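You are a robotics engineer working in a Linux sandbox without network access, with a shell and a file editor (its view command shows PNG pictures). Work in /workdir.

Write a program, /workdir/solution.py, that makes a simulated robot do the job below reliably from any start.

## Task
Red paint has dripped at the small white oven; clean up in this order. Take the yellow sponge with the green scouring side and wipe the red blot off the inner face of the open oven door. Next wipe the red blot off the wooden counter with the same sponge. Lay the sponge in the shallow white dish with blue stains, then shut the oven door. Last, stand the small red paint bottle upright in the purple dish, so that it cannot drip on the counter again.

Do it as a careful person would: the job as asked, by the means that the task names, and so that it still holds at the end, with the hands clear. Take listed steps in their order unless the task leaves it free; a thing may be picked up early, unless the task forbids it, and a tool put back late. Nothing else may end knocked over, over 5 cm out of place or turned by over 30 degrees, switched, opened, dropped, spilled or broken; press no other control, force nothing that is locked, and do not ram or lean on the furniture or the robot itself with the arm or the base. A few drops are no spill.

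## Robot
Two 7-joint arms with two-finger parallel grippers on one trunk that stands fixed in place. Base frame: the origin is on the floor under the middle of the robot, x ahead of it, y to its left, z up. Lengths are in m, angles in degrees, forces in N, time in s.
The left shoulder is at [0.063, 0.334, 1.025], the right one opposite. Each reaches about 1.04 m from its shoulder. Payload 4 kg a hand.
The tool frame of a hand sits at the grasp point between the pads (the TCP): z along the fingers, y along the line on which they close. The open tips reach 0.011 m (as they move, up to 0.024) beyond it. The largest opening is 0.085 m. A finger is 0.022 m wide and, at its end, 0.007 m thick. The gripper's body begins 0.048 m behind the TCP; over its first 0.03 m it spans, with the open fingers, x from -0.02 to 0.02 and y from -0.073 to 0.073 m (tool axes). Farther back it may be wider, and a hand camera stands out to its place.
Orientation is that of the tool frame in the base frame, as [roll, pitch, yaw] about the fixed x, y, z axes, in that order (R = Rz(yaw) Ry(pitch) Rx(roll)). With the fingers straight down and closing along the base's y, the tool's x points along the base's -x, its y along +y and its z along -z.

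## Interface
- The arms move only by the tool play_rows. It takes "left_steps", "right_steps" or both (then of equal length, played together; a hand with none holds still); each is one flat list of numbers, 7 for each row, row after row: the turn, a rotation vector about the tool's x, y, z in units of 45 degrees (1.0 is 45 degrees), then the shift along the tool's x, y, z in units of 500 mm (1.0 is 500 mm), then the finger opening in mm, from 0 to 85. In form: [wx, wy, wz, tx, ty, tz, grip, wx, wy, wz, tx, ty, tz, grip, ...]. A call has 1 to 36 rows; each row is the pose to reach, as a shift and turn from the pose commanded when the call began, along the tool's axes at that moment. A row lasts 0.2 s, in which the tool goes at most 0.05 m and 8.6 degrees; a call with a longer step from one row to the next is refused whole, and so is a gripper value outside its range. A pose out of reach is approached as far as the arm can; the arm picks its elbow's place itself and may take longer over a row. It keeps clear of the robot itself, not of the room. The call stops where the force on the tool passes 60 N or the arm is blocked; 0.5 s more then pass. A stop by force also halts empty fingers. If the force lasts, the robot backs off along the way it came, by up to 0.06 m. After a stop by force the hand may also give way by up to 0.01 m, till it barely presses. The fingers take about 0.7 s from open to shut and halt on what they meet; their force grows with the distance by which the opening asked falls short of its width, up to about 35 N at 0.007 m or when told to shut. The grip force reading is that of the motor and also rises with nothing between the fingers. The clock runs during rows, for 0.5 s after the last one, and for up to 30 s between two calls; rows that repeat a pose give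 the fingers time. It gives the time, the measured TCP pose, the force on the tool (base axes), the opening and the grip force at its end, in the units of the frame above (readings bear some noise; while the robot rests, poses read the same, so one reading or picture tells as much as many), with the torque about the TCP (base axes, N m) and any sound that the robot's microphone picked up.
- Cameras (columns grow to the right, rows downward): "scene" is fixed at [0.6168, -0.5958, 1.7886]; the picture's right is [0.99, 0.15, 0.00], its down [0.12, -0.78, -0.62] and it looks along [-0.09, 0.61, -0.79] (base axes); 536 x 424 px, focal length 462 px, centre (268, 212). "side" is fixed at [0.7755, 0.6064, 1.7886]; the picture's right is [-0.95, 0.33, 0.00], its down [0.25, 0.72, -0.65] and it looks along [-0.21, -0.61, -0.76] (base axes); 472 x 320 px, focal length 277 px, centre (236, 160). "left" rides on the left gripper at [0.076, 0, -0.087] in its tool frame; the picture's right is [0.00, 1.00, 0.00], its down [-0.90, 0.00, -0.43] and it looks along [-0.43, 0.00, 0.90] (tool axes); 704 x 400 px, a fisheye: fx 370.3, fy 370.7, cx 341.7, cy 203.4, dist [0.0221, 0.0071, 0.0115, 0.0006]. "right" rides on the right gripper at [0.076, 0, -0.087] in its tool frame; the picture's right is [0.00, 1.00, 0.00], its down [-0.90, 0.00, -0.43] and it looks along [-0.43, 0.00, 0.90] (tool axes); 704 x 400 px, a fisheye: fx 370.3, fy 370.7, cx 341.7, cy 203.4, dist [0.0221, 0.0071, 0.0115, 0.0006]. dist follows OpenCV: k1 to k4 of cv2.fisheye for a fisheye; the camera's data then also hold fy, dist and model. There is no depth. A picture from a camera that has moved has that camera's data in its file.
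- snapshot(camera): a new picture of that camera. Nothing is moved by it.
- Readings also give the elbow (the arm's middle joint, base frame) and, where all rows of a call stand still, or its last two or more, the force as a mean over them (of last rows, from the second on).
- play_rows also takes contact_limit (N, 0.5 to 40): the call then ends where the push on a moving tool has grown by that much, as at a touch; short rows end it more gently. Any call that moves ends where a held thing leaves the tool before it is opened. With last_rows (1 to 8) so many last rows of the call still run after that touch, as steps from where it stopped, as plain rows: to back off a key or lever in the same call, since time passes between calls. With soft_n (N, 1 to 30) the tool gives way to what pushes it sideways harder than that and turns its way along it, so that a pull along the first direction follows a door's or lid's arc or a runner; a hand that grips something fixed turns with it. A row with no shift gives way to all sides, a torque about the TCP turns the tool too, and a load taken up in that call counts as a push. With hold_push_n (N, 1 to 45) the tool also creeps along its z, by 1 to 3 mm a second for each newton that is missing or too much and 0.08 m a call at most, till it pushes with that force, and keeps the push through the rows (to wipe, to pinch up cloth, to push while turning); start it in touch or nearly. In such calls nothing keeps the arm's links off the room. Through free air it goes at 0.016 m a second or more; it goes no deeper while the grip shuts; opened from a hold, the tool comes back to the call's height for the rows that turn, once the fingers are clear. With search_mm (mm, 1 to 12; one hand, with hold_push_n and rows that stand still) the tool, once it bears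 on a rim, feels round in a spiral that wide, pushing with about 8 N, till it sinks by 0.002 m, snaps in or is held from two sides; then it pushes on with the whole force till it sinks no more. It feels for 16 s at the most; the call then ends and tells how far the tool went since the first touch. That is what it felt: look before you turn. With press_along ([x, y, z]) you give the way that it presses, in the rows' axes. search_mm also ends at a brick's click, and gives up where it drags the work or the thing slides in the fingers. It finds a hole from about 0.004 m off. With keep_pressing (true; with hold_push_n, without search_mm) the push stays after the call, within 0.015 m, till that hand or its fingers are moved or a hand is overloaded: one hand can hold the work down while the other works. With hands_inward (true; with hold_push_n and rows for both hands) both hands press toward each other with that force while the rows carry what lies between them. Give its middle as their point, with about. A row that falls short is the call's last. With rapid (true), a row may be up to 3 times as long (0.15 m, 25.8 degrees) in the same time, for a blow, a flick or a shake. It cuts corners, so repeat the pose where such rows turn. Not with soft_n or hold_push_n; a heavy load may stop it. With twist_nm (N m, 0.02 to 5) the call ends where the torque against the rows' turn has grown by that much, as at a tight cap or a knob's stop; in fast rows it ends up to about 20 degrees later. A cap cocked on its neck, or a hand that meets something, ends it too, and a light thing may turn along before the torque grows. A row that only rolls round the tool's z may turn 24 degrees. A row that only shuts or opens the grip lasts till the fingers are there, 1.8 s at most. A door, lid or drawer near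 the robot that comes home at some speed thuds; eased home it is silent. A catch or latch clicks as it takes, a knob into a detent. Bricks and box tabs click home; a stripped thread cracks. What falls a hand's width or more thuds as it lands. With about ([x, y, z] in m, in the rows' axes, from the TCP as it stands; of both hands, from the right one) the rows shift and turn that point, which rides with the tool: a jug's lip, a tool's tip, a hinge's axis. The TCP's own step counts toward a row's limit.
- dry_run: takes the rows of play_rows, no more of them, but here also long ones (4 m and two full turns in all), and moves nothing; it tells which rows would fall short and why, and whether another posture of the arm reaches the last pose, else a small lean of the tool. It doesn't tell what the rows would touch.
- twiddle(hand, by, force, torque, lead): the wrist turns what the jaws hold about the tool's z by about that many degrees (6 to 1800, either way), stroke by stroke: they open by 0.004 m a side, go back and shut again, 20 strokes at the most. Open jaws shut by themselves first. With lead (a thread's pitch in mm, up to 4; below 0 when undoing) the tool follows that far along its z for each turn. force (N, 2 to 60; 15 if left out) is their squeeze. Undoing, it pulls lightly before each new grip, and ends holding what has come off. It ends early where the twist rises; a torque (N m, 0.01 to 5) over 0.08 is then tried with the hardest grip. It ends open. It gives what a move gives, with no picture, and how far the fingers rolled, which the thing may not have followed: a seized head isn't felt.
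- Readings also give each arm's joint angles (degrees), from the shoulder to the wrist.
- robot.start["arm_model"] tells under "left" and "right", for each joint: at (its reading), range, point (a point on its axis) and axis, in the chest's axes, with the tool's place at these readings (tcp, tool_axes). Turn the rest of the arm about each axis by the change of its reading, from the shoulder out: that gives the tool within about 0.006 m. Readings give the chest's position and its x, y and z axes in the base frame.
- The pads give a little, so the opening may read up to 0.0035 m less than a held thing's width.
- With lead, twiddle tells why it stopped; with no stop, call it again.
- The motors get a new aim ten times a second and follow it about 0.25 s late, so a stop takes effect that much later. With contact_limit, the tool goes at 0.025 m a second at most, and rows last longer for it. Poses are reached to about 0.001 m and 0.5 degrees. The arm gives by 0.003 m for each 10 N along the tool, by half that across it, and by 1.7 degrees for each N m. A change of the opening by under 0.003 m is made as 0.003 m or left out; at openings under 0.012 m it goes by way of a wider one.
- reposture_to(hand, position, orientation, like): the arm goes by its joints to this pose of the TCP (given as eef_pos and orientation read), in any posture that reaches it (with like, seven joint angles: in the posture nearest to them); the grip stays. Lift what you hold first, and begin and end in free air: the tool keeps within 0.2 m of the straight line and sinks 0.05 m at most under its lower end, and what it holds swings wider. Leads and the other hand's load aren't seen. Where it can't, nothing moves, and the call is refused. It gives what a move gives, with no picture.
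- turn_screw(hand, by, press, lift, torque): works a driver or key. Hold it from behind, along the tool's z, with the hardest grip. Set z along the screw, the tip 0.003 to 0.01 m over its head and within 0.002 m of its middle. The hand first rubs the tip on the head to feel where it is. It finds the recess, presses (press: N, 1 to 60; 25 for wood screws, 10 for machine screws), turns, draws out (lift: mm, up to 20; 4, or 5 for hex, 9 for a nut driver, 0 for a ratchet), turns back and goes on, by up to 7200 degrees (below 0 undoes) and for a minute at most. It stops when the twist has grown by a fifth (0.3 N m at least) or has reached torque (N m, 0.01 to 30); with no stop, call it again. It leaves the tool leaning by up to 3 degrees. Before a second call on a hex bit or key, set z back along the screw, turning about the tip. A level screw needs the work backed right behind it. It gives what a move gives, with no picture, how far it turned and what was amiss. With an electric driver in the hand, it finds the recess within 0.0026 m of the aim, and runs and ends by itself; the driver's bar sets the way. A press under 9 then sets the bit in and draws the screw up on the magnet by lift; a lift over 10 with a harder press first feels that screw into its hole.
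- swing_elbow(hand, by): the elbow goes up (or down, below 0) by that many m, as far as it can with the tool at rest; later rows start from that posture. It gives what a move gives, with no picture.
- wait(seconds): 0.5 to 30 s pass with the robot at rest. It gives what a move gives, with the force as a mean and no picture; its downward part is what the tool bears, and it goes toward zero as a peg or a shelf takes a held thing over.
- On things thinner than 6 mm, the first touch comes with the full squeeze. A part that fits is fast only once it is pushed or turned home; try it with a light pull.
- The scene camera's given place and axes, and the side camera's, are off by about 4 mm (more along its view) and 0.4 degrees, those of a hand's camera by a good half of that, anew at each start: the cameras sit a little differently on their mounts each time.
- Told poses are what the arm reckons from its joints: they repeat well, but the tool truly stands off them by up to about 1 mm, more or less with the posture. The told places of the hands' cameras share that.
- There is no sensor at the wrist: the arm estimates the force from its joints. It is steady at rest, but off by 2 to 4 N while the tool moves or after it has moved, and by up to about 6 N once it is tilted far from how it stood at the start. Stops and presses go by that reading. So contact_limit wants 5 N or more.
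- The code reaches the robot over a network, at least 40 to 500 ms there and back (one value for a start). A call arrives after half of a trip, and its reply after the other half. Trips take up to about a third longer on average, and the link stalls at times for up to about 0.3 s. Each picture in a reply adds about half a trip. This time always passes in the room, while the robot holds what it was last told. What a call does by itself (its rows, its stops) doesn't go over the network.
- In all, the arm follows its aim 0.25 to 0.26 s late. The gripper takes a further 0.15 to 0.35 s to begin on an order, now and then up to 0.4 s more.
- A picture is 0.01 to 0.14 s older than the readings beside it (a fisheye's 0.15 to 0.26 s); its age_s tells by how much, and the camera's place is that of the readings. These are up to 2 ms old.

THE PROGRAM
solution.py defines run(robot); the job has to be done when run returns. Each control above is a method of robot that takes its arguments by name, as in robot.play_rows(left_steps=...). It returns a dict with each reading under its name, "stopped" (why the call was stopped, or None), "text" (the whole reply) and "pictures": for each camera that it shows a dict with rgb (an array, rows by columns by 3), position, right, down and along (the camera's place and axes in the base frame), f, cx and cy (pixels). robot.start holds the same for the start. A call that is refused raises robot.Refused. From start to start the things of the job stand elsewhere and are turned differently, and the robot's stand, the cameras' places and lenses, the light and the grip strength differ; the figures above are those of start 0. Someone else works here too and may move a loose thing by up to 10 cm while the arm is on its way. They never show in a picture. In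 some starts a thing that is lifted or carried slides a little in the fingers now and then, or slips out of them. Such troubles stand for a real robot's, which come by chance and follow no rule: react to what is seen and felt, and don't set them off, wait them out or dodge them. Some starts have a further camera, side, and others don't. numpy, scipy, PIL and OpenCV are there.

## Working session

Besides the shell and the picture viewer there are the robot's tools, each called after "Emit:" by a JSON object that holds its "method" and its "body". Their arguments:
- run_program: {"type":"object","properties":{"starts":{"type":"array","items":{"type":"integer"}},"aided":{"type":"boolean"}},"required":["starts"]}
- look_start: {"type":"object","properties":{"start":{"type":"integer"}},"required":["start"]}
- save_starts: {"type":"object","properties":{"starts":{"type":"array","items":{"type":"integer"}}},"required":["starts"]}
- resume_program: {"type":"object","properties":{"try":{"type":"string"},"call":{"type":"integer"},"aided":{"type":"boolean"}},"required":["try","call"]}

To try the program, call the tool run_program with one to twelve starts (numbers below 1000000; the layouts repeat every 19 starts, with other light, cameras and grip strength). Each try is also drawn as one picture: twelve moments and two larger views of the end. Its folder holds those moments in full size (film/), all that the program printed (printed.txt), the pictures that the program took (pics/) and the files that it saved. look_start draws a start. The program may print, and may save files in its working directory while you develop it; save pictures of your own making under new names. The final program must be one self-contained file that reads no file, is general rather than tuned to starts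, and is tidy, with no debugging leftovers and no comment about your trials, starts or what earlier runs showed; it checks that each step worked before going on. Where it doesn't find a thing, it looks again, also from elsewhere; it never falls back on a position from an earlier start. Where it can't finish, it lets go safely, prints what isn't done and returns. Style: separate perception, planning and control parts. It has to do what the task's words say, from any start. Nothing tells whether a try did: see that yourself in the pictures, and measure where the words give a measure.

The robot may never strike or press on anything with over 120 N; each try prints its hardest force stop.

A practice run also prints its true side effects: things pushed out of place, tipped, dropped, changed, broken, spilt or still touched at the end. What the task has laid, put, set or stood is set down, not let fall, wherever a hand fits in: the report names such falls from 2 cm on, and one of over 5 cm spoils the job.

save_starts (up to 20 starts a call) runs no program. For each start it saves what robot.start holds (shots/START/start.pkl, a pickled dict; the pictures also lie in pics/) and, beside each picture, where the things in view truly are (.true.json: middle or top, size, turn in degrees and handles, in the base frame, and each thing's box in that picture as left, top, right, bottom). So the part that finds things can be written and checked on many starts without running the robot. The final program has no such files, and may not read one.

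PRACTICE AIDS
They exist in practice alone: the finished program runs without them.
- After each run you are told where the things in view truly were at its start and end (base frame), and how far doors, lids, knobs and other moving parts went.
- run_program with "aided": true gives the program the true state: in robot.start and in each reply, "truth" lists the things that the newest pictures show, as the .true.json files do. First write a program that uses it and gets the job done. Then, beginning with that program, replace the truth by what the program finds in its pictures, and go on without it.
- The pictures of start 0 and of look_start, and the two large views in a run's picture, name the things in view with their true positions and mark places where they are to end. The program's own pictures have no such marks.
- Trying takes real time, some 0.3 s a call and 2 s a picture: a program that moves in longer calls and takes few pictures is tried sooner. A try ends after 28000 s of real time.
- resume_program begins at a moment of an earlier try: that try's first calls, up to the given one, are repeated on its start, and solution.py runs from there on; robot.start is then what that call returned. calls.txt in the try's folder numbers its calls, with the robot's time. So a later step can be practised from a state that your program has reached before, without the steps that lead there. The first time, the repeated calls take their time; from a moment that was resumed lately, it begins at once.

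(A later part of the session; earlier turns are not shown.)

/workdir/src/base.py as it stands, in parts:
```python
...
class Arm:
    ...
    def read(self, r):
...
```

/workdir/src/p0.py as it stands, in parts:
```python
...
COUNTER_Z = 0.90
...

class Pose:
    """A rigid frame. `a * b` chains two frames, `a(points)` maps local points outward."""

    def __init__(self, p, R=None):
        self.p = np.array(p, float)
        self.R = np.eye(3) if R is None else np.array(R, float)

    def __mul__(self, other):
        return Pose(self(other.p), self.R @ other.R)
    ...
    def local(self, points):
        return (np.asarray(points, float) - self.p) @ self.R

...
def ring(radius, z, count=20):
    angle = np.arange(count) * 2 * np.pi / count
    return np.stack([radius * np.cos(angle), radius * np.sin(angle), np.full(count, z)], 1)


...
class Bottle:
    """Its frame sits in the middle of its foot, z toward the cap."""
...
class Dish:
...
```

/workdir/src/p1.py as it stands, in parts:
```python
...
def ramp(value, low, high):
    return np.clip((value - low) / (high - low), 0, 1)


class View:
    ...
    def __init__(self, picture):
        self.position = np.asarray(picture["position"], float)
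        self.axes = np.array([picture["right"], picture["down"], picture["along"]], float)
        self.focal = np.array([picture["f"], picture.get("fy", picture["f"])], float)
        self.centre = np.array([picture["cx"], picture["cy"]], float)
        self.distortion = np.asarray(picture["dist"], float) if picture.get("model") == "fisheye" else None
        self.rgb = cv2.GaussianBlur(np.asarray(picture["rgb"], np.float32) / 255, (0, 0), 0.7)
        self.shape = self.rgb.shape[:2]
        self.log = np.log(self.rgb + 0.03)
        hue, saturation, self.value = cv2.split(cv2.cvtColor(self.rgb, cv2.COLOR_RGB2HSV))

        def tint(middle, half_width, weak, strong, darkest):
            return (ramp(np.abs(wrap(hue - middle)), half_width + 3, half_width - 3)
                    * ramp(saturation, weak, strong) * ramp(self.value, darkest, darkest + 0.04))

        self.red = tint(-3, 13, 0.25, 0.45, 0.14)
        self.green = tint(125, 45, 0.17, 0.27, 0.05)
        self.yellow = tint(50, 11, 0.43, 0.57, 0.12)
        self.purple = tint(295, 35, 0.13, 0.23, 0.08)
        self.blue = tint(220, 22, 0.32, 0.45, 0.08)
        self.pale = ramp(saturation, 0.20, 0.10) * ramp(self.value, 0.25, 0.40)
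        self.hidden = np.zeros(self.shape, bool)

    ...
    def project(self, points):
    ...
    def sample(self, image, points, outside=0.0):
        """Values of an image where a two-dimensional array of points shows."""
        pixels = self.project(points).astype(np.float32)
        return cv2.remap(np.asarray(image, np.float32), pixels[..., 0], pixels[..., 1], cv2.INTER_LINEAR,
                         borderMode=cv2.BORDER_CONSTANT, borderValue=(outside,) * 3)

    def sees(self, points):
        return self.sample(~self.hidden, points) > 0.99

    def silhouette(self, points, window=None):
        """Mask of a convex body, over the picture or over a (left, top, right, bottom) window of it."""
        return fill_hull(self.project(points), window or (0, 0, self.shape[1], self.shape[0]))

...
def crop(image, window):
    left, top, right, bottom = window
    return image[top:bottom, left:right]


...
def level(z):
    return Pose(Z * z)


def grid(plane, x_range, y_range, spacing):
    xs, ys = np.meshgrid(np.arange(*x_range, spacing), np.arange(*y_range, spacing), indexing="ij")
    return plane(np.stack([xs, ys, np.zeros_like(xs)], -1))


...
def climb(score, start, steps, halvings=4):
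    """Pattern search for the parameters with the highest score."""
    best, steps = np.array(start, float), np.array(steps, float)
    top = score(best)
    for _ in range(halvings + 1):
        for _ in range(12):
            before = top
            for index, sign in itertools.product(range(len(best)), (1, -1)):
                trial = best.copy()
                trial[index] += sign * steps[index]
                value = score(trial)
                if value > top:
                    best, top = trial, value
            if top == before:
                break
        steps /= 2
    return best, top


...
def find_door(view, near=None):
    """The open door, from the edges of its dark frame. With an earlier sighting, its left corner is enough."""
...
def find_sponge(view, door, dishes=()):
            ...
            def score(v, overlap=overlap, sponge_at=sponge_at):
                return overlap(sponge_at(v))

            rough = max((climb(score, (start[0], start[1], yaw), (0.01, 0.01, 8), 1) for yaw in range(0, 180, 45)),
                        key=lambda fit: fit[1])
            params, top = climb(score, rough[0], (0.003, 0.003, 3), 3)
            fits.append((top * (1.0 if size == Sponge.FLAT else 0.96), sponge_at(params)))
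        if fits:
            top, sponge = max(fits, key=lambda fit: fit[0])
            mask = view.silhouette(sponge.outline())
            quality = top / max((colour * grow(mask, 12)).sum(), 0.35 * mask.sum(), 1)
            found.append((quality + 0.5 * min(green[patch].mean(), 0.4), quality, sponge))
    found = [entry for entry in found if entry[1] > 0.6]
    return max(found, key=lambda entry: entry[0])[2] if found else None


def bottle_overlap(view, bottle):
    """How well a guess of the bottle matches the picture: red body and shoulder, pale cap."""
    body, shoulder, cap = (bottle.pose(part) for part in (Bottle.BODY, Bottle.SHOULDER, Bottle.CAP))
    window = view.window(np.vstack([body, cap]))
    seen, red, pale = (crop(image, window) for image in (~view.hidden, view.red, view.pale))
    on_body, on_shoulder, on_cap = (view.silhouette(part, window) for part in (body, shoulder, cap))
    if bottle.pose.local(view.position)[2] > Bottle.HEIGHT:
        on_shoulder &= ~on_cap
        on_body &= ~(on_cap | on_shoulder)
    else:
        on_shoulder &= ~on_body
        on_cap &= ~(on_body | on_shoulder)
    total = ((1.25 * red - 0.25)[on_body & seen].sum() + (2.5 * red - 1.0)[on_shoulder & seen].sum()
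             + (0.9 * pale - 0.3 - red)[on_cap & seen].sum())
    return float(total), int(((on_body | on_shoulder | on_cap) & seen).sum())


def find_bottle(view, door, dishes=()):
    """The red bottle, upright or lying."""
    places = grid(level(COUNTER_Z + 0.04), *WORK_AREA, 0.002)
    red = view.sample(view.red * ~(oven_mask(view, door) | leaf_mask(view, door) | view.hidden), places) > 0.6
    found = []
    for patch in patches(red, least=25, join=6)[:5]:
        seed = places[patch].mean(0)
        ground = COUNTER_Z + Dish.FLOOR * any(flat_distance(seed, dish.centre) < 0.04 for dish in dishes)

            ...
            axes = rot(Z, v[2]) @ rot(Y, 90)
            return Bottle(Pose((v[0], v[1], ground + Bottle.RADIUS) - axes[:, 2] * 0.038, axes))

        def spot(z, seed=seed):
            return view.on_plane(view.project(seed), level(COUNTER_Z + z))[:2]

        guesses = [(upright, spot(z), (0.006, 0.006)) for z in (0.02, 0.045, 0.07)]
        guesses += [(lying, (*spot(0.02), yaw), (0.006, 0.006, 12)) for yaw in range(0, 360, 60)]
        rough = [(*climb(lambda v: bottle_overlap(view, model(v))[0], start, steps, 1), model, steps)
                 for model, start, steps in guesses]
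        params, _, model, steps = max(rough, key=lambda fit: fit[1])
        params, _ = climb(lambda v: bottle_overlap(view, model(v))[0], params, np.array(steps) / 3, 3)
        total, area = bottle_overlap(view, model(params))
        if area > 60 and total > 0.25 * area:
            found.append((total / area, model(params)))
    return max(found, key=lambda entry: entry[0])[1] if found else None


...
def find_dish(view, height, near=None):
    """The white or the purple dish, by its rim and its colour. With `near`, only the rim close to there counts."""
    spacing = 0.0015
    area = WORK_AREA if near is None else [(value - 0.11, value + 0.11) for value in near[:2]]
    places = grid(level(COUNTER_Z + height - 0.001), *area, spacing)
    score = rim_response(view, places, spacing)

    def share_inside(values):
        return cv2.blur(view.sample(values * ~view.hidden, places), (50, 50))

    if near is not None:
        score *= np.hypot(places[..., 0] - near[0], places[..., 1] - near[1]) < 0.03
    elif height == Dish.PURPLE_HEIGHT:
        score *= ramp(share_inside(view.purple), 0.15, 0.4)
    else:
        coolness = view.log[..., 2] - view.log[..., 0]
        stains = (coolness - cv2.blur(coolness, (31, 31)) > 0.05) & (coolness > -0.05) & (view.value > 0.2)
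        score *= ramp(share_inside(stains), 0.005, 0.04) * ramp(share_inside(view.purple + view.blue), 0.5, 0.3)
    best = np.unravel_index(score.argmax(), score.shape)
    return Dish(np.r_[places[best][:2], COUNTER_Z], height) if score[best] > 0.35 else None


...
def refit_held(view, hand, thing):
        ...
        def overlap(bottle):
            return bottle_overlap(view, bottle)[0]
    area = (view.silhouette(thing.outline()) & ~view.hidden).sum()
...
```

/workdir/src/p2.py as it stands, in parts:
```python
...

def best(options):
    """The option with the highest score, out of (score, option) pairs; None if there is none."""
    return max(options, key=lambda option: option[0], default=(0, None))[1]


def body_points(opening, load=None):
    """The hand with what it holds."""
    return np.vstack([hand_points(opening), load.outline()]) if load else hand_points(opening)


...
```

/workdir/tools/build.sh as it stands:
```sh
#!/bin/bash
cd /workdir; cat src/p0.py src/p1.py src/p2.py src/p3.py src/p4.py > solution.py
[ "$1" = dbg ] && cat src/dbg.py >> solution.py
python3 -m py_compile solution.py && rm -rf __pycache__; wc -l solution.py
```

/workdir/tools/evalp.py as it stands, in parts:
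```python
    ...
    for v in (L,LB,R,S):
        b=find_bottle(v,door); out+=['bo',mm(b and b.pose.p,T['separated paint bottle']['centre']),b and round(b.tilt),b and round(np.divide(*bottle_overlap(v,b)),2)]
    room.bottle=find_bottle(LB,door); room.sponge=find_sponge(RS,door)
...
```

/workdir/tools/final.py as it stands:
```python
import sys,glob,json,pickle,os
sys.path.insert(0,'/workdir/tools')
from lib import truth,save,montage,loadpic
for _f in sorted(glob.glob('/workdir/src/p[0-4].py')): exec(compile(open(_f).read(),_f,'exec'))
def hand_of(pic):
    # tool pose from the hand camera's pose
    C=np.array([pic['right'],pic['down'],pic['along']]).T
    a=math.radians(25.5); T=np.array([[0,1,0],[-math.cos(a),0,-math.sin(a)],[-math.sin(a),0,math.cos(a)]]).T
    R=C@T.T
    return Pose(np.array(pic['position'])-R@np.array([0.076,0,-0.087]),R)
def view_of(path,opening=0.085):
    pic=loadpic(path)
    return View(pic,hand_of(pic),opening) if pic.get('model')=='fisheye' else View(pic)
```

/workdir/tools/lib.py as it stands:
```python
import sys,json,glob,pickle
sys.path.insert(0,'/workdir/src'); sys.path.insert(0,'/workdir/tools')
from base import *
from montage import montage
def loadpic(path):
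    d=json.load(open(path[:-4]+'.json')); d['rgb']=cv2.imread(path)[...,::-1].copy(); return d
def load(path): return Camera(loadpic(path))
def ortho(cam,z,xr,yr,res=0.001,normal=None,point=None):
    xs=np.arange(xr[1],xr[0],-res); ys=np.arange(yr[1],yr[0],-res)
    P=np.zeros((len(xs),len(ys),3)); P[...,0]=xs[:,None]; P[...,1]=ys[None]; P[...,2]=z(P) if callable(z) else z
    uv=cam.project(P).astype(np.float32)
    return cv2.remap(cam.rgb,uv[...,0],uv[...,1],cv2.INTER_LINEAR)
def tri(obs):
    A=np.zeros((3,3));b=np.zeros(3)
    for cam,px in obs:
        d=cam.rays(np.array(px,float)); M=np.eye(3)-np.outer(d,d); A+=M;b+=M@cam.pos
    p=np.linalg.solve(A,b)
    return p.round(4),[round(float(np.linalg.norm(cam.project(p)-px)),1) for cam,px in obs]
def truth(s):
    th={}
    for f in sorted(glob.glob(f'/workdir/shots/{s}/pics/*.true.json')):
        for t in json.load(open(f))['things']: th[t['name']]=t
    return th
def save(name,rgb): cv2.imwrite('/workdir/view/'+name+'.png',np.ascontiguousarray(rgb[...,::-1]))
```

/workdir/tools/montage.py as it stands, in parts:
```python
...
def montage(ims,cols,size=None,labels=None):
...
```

View /workdir/view/a.png

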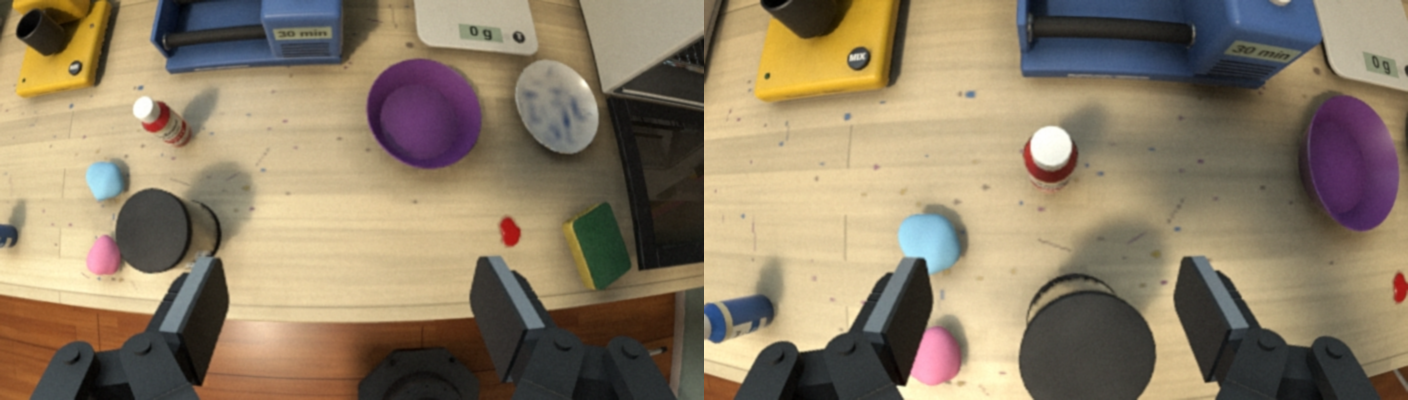

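```bash
cd /workdir/tools && cat > t2.py <<'EOF'
from final import *
exec(open('evalp.py').read().split("for f in sorted")[0])
ims=[]
for f in sorted(glob.glob('/workdir/runs/008_*/data.pkl')):
    s=int(f.split('start')[1].split('/')[0]); T=truth(s%19); d=pickle.load(open(f,'rb')); L,R,S,RS,LB=map(mk,d)
    b=Bottle(Pose(np.array(T['separated paint bottle']['centre'])*[1,1,0]+[0.002,0,0.9])); out=[s]
    for v in (L,LB,R,S):
        c=v.project(b.middle); k=0.07*v.focal[0]/np.linalg.norm(b.middle-v.position)
        M=np.array([[80/k,0,80-c[0]*80/k],[0,80/k,80-c[1]*80/k]]); ims.append((cv2.warpAffine(v.rgb,M,(160,160))*255).astype(np.uint8))
        warm=v.log[...,0]-v.log[...,2]; pl=grid(level(0.9),(0.58,0.8),(-0.05,0.6),0.01); ok=v.sees(pl)
        w=np.median(v.sample(warm,pl)[ok]); bl=np.array([[[T['clay oven door']['pivot'][0]-0.177,T['clay oven door']['centre'][1]+0.34,0.9]]])+ring(0.028,0)
        out+=['| wood %.2f cap %.2f nearblot %.2f'%(w,v.sample(warm,b.pose(Z*0.098)[None,None])[0,0],v.sample(warm,bl,9).min())]
    print(*out)
save('a',montage(ims,8,(190,190)))
EOF
python3 t2.py
```

```text
19 | wood 0.32 cap 0.05 nearblot 0.37 | wood 0.35 cap 0.08 nearblot -0.12 | wood 0.23 cap 0.00 nearblot 0.13 | wood 0.26 cap 0.01 nearblot 0.28
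20 | wood 0.31 cap 0.07 nearblot 0.36 | wood 0.31 cap 0.08 nearblot 0.26 | wood 0.28 cap 0.04 nearblot 0.28 | wood 0.33 cap 0.22 nearblot 0.32
21 | wood 0.29 cap -0.00 nearblot -0.07 | wood 0.30 cap -0.00 nearblot 0.28 | wood 0.30 cap 0.00 nearblot 0.31 | wood 0.36 cap 0.00 nearblot 0.38
22 | wood 0.32 cap 0.01 nearblot 0.33 | wood 0.31 cap 0.02 nearblot 0.40 | wood 0.33 cap 0.00 nearblot 0.33 | wood 0.35 cap 0.06 nearblot 0.31
23 | wood 0.27 cap 0.03 nearblot 0.32 | wood 0.26 cap -0.00 nearblot 0.24 | wood 0.22 cap -0.00 nearblot 0.23 | wood 0.30 cap 0.08 nearblot 0.20
24 | wood 0.12 cap -0.10 nearblot 0.18 | wood 0.14 cap -0.06 nearblot 0.17 | wood 0.27 cap 0.00 nearblot 0.28 | wood 0.31 cap -0.00 nearblot 0.31
25 | wood 0.34 cap 0.06 nearblot 0.40 | wood 0.36 cap 0.11 nearblot 0.39 | wood 0.36 cap 0.07 nearblot 0.37 | wood 0.23 cap -0.03 nearblot -0.03
26 | wood 0.36 cap -0.00 nearblot 0.41 | wood 0.35 cap 0.00 nearblot 0.41 | wood 0.25 cap 0.00 nearblot 0.27 | wood 0.31 cap 0.02 nearblot 0.33
27 | wood 0.25 cap 0.00 nearblot 0.26 | wood 0.25 cap -0.00 nearblot 0.31 | wood 0.30 cap 0.00 nearblot 0.30 | wood 0.29 cap 0.05 nearblot 0.22
28 | wood 0.30 cap 0.03 nearblot 0.35 | wood 0.30 cap 0.04 nearblot 0.33 | wood 0.26 cap 0.00 nearblot 0.25 | wood 0.32 cap 0.18 nearblot 0.33
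```

View /workdir/view/a.png

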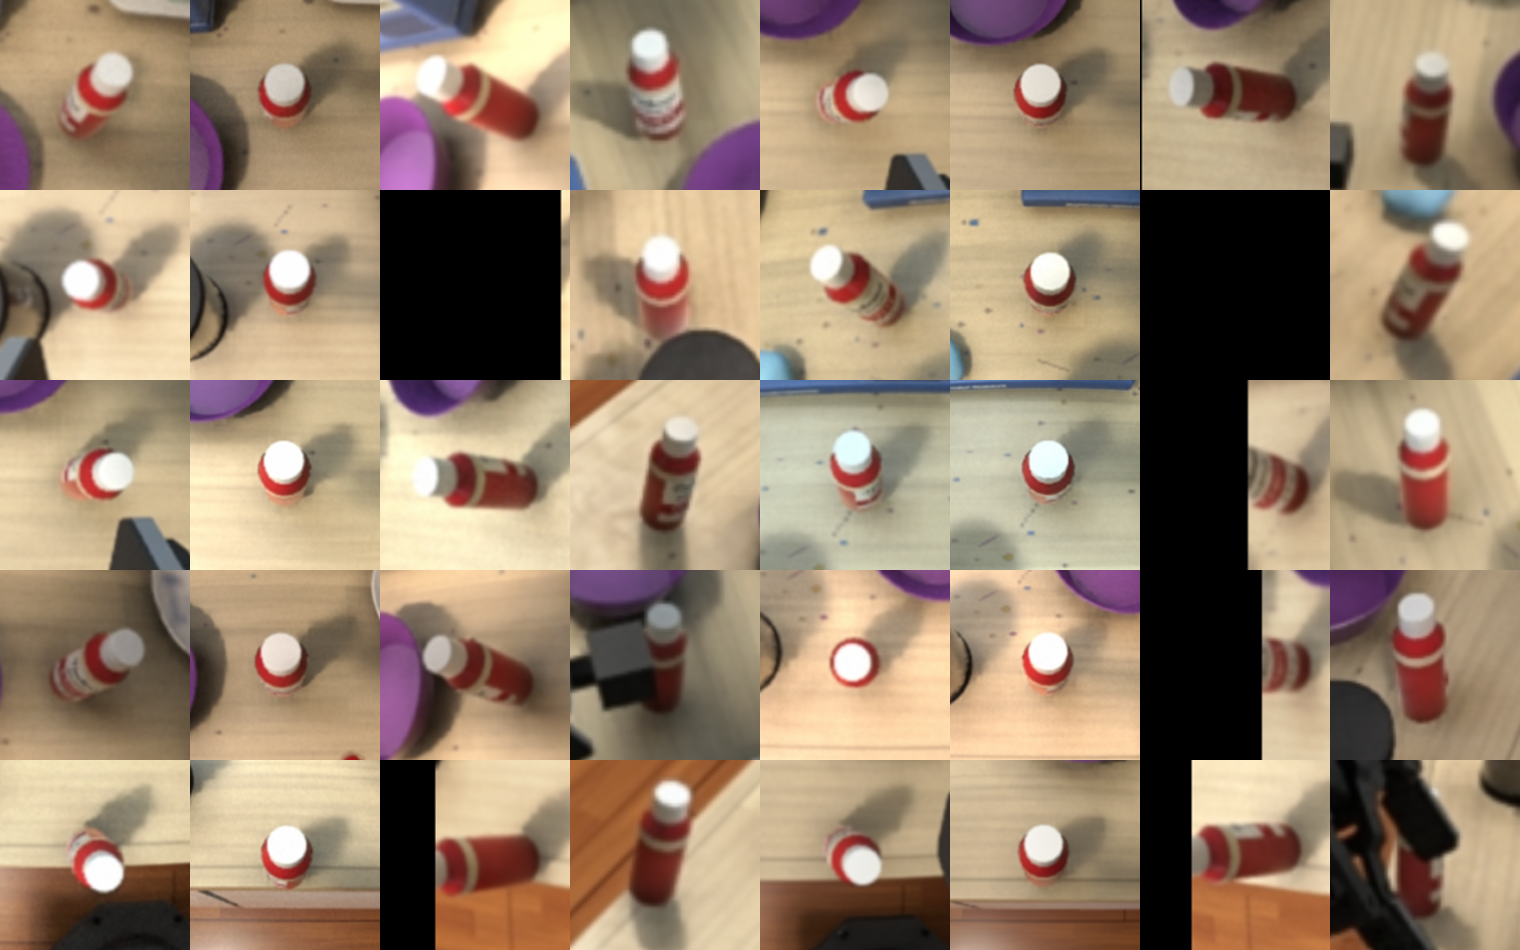

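```bash
cd /workdir && python3 - <<'EOF'
p=open('src/p1.py').read()
p=p.replace('''        self.pale = ramp(saturation, 0.20, 0.10) * ramp(self.value, 0.25, 0.40)
''','''        self.warmth = self.log[..., 0] - self.log[..., 2]
        woody = (self.value > 0.35) & (saturation < 0.45) & (self.warmth > 0.08)
        wood_warmth = np.median(self.warmth[woody]) if woody.any() else 0.3
        self.pale = (ramp(wood_warmth - self.warmth, 0.06, 0.16) * ramp(saturation, 0.25, 0.15)
                     * ramp(self.value, 0.25, 0.40))
''')
p=p.replace('''        coolness = view.log[..., 2] - view.log[..., 0]
        stains = (coolness - cv2.blur(coolness, (31, 31)) > 0.05) & (coolness > -0.05) & (view.value > 0.2)
''','''        stains = (cv2.blur(view.warmth, (31, 31)) - view.warmth > 0.05) & (view.warmth < 0.05) & (view.value > 0.2)
''')
a=p.index("def bottle_overlap("); b=p.index("def find_bottle(")
p=p[:a]+'''def bottle_colours(view, bottle):
    """The pixels in view of a guess of the bottle: redness on its body and shoulder, whiteness on its cap."""
    body, shoulder, cap = (bottle.pose(part) for part in (Bottle.BODY, Bottle.SHOULDER, Bottle.CAP))
    window = view.window(np.vstack([body, cap]))
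    seen, red, pale = (crop(image, window) for image in (~view.hidden, view.red, view.pale))
    on_body, on_shoulder, on_cap = (view.silhouette(part, window) & seen for part in (body, shoulder, cap))
    if bottle.pose.local(view.position)[2] > 0.07:
        on_shoulder &= ~on_cap
        on_body &= ~(on_cap | on_shoulder)
    else:
        on_shoulder &= ~on_body
        on_cap &= ~(on_body | on_shoulder)
    return red[on_body], red[on_shoulder], (pale - red)[on_cap]


def bottle_overlap(view, bottle):
    """How many pixels speak for a guess of the bottle. A label may hide much of the body's red."""
    body, shoulder, cap = bottle_colours(view, bottle)
    return float((1.2 * body - 0.2).sum() + (2.5 * shoulder - 1.0).sum() + (1.5 * cap - 0.6).sum())


'''+p[b:]
p=p.replace("bottle_overlap(view, model(v))[0]","bottle_overlap(view, model(v))").replace("return bottle_overlap(view, bottle)[0]","return bottle_overlap(view, bottle)")
p=p.replace('''        total, area = bottle_overlap(view, model(params))
        if area > 60 and total > 0.25 * area:
            found.append((total / area, model(params)))
    return max(found, key=lambda entry: entry[0])[1] if found else None
''','''        _, shoulder, cap = bottle_colours(view, model(params))
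        if min(shoulder.size, cap.size) > 20 and min(shoulder.mean(), cap.mean()) > 0.45:
            found.append((shoulder.mean() + cap.mean(), model(params)))
    return best(found)
''')
p=p.replace("    return max(found, key=lambda entry: entry[0])[1] if found else None\n","    return best(found)\n")
p=p.replace('''            found.append((quality + 0.5 * min(green[patch].mean(), 0.4), quality, sponge))
    found = [entry for entry in found if entry[1] > 0.6]
    return max(found, key=lambda entry: entry[0])[2] if found else None
''','''            if quality > 0.6:
                found.append((quality + 0.5 * min(green[patch].mean(), 0.4), sponge))
    return best(found)
''')
p=p.replace("best, steps = np.array(start, float), np.array(steps, float)\n    top = score(best)","params, steps = np.array(start, float), np.array(steps, float)\n    top = score(params)")
p=p.replace("range(len(best))","range(len(params))").replace("trial = best.copy()","trial = params.copy()").replace("best, top = trial, value","params, top = trial, value").replace("    return best, top\n","    return params, top\n")
p=p.replace('''    best = np.unravel_index(score.argmax(), score.shape)
    return Dish(np.r_[places[best][:2], COUNTER_Z], height) if score[best] > 0.35 else None''','''    peak = np.unravel_index(score.argmax(), score.shape)
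    return Dish(np.r_[places[peak][:2], COUNTER_Z], height) if score[peak] > 0.35 else None''')
open('src/p1.py','w').write(p)
p=open('src/p2.py').read()
a=p.index("def best("); b=p.index("def body_points(")
fn=p[a:b]; p=p[:a]+p[b:]
open('src/p2.py','w').write(p)
p=open('src/p0.py').read()
p=p.replace("class Pose:",fn+"class Pose:")
open('src/p0.py','w').write(p)
p=open('tools/evalp.py').read()
p=p.replace("b and round(np.divide(*bottle_overlap(v,b)),2)]","b and np.round([c.mean() for c in bottle_colours(v,b)],2)]")
open('tools/evalp.py','w').write(p)
EOF
cd tools && python3 evalp.py 2>&1 | grep -v "^   s" | cut -c1-190
```

```text
19 door (3,-1) (2,0) bo (2,-1) 0 [0.21 0.87 0.78] bo (1,1) 0 [0.11 0.86 0.86] bo (0,-2) 0 [0.51 0.89 0.59] bo (5,-15) 0 [0.1  0.81 0.79] ([-0.158, 0.002, 0.026], 0.025) ([-0.177, 0.34, -0.02
20 door (3,3) (2,5) bo (1,3) 0 [0.1  0.93 0.84] bo (1,3) 0 [0.12 0.87 0.88] bo (4,3) 0 [0.35 0.9  0.51] bo (4,-7) 0 [0.2  0.59 0.51] ([-0.157, 0.002, 0.026], 0.025) ([-0.175, 0.341, -0.022],
21 door (3,2) (1,5) bo (2,-0) 0 [0.12 0.79 0.91] bo (3,-2) 0 [0.06 0.89 0.91] bo None None None bo (4,-2) 0 [0.37 0.81 0.53] ([-0.158, 0.001, 0.026], 0.024) ([-0.177, 0.339, -0.022], 0.016) 
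22 door (4,1) (3,3) bo (2,-2) 0 [0.03 0.87 0.65] bo (2,-3) 0 [0.02 0.77 0.88] bo None None None bo (-2,8) 0 [0.07 0.68 0.65] ([-0.158, 0.003, 0.026], 0.024) ([-0.177, 0.335, -0.022], 0.016) 
23 door (2,6) (2,8) bo (2,-1) 0 [0.13 0.91 0.87] bo (3,1) 0 [0.13 0.85 0.9 ] bo (-2,0) 0 [0.31 0.88 0.61] bo None None None ([-0.158, 0.002, 0.026], 0.025) ([-0.177, 0.336, -0.022], 0.016) 
24 door (4,-2) (3,1) bo (5,-1) 0 [0.11 0.89 0.85] bo (3,-2) 0 [0.07 0.93 0.87] bo None None None bo None None None ([-0.158, 0.002, 0.026], 0.025) ([-0.177, 0.341, -0.022], 0.017) 
25 door (5,3) (5,8) bo (3,-1) 0 [0.14 0.88 0.8 ] bo (2,3) 0 [0.15 0.86 0.86] bo (-1,-3) 0 [0.34 0.82 0.54] bo (2,10) 0 [0.23 0.56 0.68] ([-0.158, 0.002, 0.026], 0.024) ([-0.178, 0.336, -0.02
26 door (2,1) (2,3) bo (4,-1) 0 [0.   0.77 0.82] bo (2,-2) 0 [0.1  0.89 0.83] bo None None None bo (11,-8) 0 [0.68 0.9  0.58] ([-0.158, 0.003, 0.026], 0.025) ([-0.177, 0.337, -0.022], 0.017)
27 door (1,5) (1,6) bo (-1,-0) 0 [0.1  0.91 0.86] bo (0,-1) 0 [0.25 0.88 0.89] bo None None None bo (-9,12) 0 [0.47 0.79 0.46] ([-0.157, 0.001, 0.026], 0.025) ([-0.175, 0.34, -0.022], 0.016)
28 door (7,1) (6,2) bo (2,1) 0 [0.12 0.86 0.84] bo (2,1) 0 [0.16 0.87 0.85] bo None None None bo None None None ([-0.158, 0.002, 0.026], 0.025) ([-0.177, 0.342, -0.022], 0.017) 
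```

```bash
cd /workdir/tools && cat > t2.py <<'EOF'
from final import *
exec(open('evalp.py').read().split("for f in sorted")[0])
ims=[]
for f in sorted(glob.glob('/workdir/runs/008_*/data.pkl'))[:5]:
    s=int(f.split('start')[1].split('/')[0]); T=truth(s%19); d=pickle.load(open(f,'rb')); L,R,S,RS,LB=map(mk,d); door=find_door(R)
    for v in (L,LB,R,S):
        b=find_bottle(v,door) or Bottle(Pose(np.array(T['separated paint bottle']['centre'])*[1,1,0]+[0.002,0,0.9]))
        c=v.project(b.middle); k=0.07*v.focal[0]/np.linalg.norm(b.middle-v.position)
        M=np.array([[80/k,0,80-c[0]*80/k],[0,80/k,80-c[1]*80/k]]); 
        for im in (v.rgb,np.dstack([v.red,v.pale,v.pale])):
            w=(cv2.warpAffine(im,M,(160,160))*255).astype(np.uint8)
            for part in (Bottle.BODY,Bottle.SHOULDER,Bottle.CAP):
                px=v.project(b.pose(part))@M[:,:2].T+M[:,2]; cv2.polylines(w,[cv2.convexHull(px.astype(np.int32))],True,(0,255,0),1)
            ims.append(w)
save('a',montage(ims,8,(190,190)))
EOF
python3 t2.py
```

```text
(no output)
```

View /workdir/view/a.png

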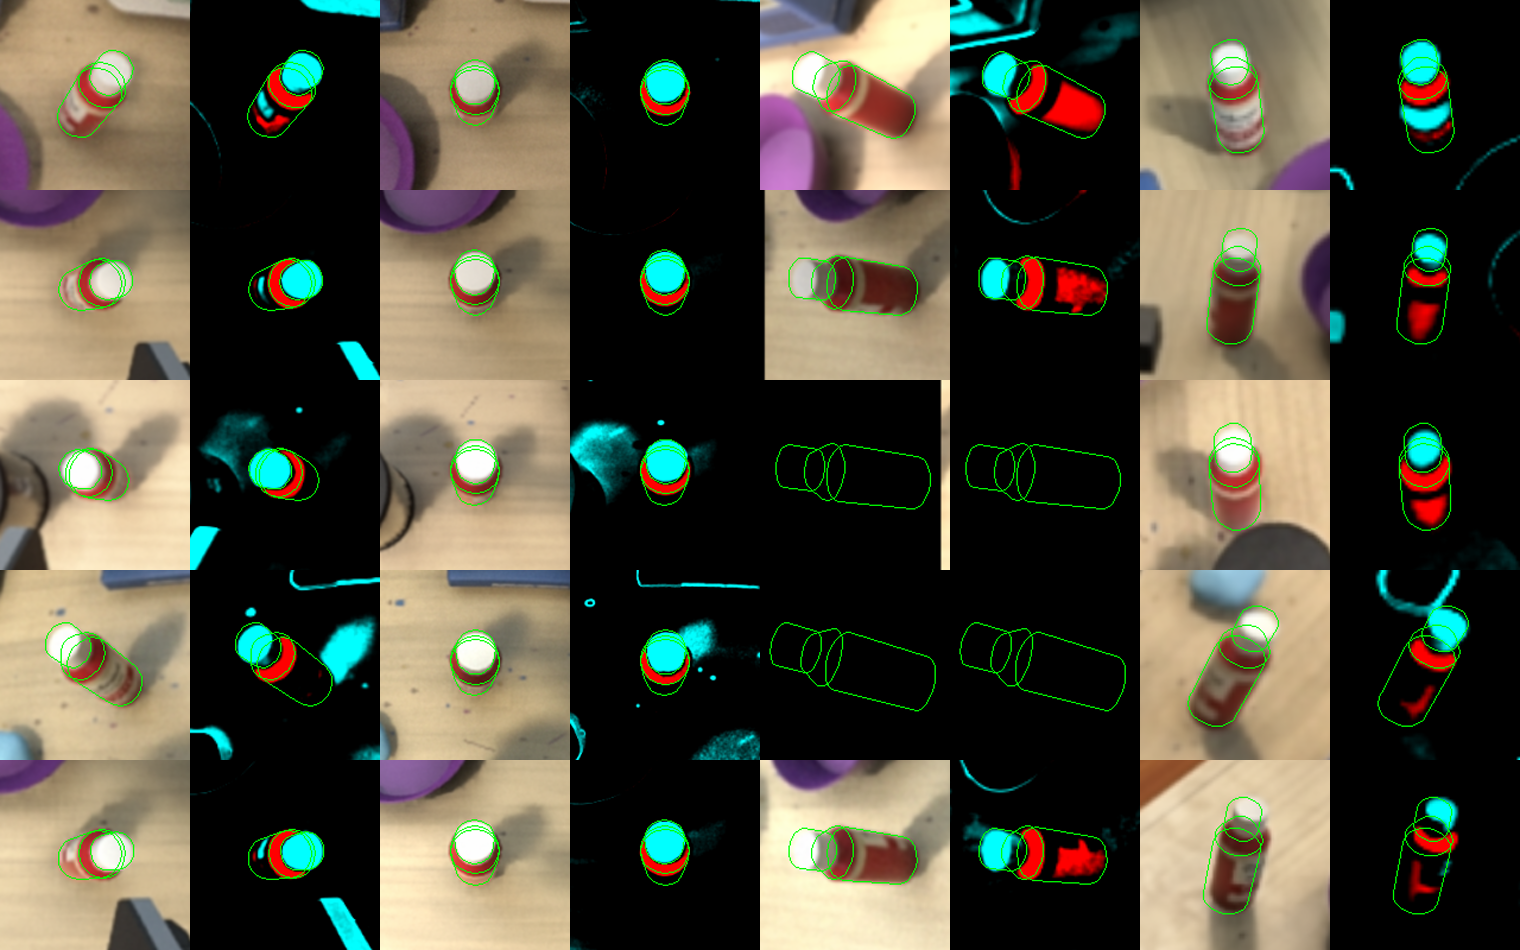

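```bash
cd /workdir && sed -i 's/self.red = tint(-3, 13,/self.red = tint(-1.5, 14.5,/' src/p1.py && tools/build.sh dbg
```

```text
1383 solution.py
```

Emit:
{"method": "run_program", "body": {"starts": [38,40], "aided": true}}

```text
start 38: the program ran to its end; ended at 313 s after 96 calls; force stops 0; side effects: none; picture: runs/009_start38/film.png
truly, at the start (base frame, m): sponge middle [0.606, -0.131, 0.916]; mixing dish middle [0.77, -0.05, 0.91], turned 0.0 degrees; clay oven door middle [0.667, -0.311, 0.938], turned to 82.7 degrees (shut 0.0, open 88.0); separated paint bottle middle [0.746, 0.166, 0.949], turned 158.0 degrees; bead sorting dish middle [0.697, 0.279, 0.918], turned -10.0 degrees
truly, at the end (base frame, m): sponge middle [0.604, -0.094, 0.916]; mixing dish middle [0.77, -0.05, 0.91], turned 0.0 degrees; clay oven door middle [0.667, -0.311, 0.938], turned to 82.7 degrees (shut 0.0, open 88.0); separated paint bottle middle [0.746, 0.166, 0.949], turned 158.0 degrees; bead sorting dish middle [0.697, 0.279, 0.918], turned -10.0 degrees; sealed bead barrel middle [0.61, 0.41, 0.95], turned 0.0 degrees; lump of clay middle [0.579, 0.528, 0.914]; bead tumbler start key middle [0.85, 0.27, 1.012], slid to -0.0 (shut 0.0, open 0.003); lump of clay middle [0.672, 0.527, 0.916]; clay star middle [0.924, -0.324, 1.169], turned 40.0 degrees; bead tumbler front roller middle [0.846, 0.38, 0.94], turned to 0.0 degrees (shut 0.0, open 360.0); clay star middle [0.925, -0.373, 1.169], turned 0.0 degrees; clay oven temperature dial middle [0.773, -0.532, 1.092], turned to -0.0 degrees (shut 0.0, open 270.0); bead tumbler middle [0.88, 0.343, 0.955], turned -90.0 degrees; baking tile middle [0.95, -0.35, 1.163], turned 0.0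 degrees
truly, parts that move: clay oven door turns from 0 (shut) to 88 (open) degrees: 82.7 at the start, 81.8 to 82.7 on the way, 82.7 at the end; bead tumbler start key slides from 0 (shut) to 3 (open) mm: -0 at the start, -0 to -0 on the way, -0 at the end; bead tumbler front roller turns from 0 (shut) to 360 (open) degrees: 0 at the start, 0 to 0 on the way, 0 at the end; clay oven temperature dial turns from 0 (shut) to 270 (open) degrees: -0 at the start, -0 to -0 on the way, -0 at the end; clay scale tare button slides from 0 (shut) to 2 (open) mm: -0 at the start, -0 to -0 on the way, -0 at the end; clay oven timer dial turns from 0 (shut) to 270 (open) degrees: -0 at the start, -0 to -0 on the way, -0 at the end
Done: look over the counter.
Done: wipe the oven door.
Stopped: paint is left on the counter. Not done: wipe the counter; lay the sponge in the white dish; shut the oven door; stand the paint bottle in the purple dish.

start 40: the program ran to its end; ended at 288 s after 94 calls; force stops 0; side effects: none; picture: runs/009_start40/film.png
truly, at the start (base frame, m): sponge middle [0.616, -0.045, 0.916]; mixing dish middle [0.77, 0.0, 0.91], turned 0.0 degrees; clay oven door middle [0.667, -0.261, 0.938], turned to 82.7 degrees (shut 0.0, open 88.0); separated paint bottle middle [0.626, 0.368, 0.949], turned -14.0 degrees; bead sorting dish middle [0.714, 0.22, 0.918], turned 108.0 degrees
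truly, at the end (base frame, m): sponge middle [0.611, -0.037, 0.916]; mixing dish middle [0.77, 0.0, 0.91], turned 0.0 degrees; clay oven door middle [0.667, -0.261, 0.938], turned to 82.7 degrees (shut 0.0, open 88.0); separated paint bottle middle [0.626, 0.368, 0.949], turned -14.0 degrees; bead sorting dish middle [0.714, 0.22, 0.918], turned 108.0 degrees; sealed bead barrel middle [0.61, 0.46, 0.95], turned 0.0 degrees; bead tumbler start key middle [0.85, 0.32, 1.012], slid to -0.0 (shut 0.0, open 0.003); lump of clay middle [0.579, 0.578, 0.914]; clay star middle [0.924, -0.274, 1.169], turned 40.0 degrees; clay oven temperature dial middle [0.773, -0.482, 1.092], turned to -0.0 degrees (shut 0.0, open 270.0); lump of clay middle [0.672, 0.577, 0.916]; clay star middle [0.925, -0.323, 1.169], turned 0.0 degrees; bead tumbler front roller middle [0.846, 0.43, 0.94], turned to 0.0 degrees (shut 0.0, open 360.0); baking tile middle [0.95, -0.3, 1.163], turned 0.0 degrees; bead tumbler middle [0.88, 0.393, 0.955], turned -90.0 degrees; clay oven timer dial middle [0.773, -0.482, 0.994], turned to -0.0 degrees (shut 0.0, open 270.0)
truly, parts that move: clay oven door turns from 0 (shut) to 88 (open) degrees: 82.7 at the start, 81.7 to 82.7 on the way, 82.7 at the end; bead tumbler start key slides from 0 (shut) to 3 (open) mm: -0 at the start, -0 to -0 on the way, -0 at the end; bead tumbler front roller turns from 0 (shut) to 360 (open) degrees: 0 at the start, 0 to 0 on the way, 0 at the end; clay oven temperature dial turns from 0 (shut) to 270 (open) degrees: -0 at the start, -0 to -0 on the way, -0 at the end; clay oven timer dial turns from 0 (shut) to 270 (open) degrees: -0 at the start, -0 to -0 on the way, -0 at the end; clay scale tare button slides from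 0 (shut) to 2 (open) mm: -0 at the start, -0 to -0 on the way, -0 at the end; gift bows drawer slides from 0 (shut) to 350 (open) mm: 0 at the start, 0 to 0 on the way, 0 at the end
Done: look over the counter.
Done: wipe the oven door.
Stopped: paint is left on the counter. Not done: wipe the counter; lay the sponge in the white dish; shut the oven door; stand the paint bottle in the purple dish.
```

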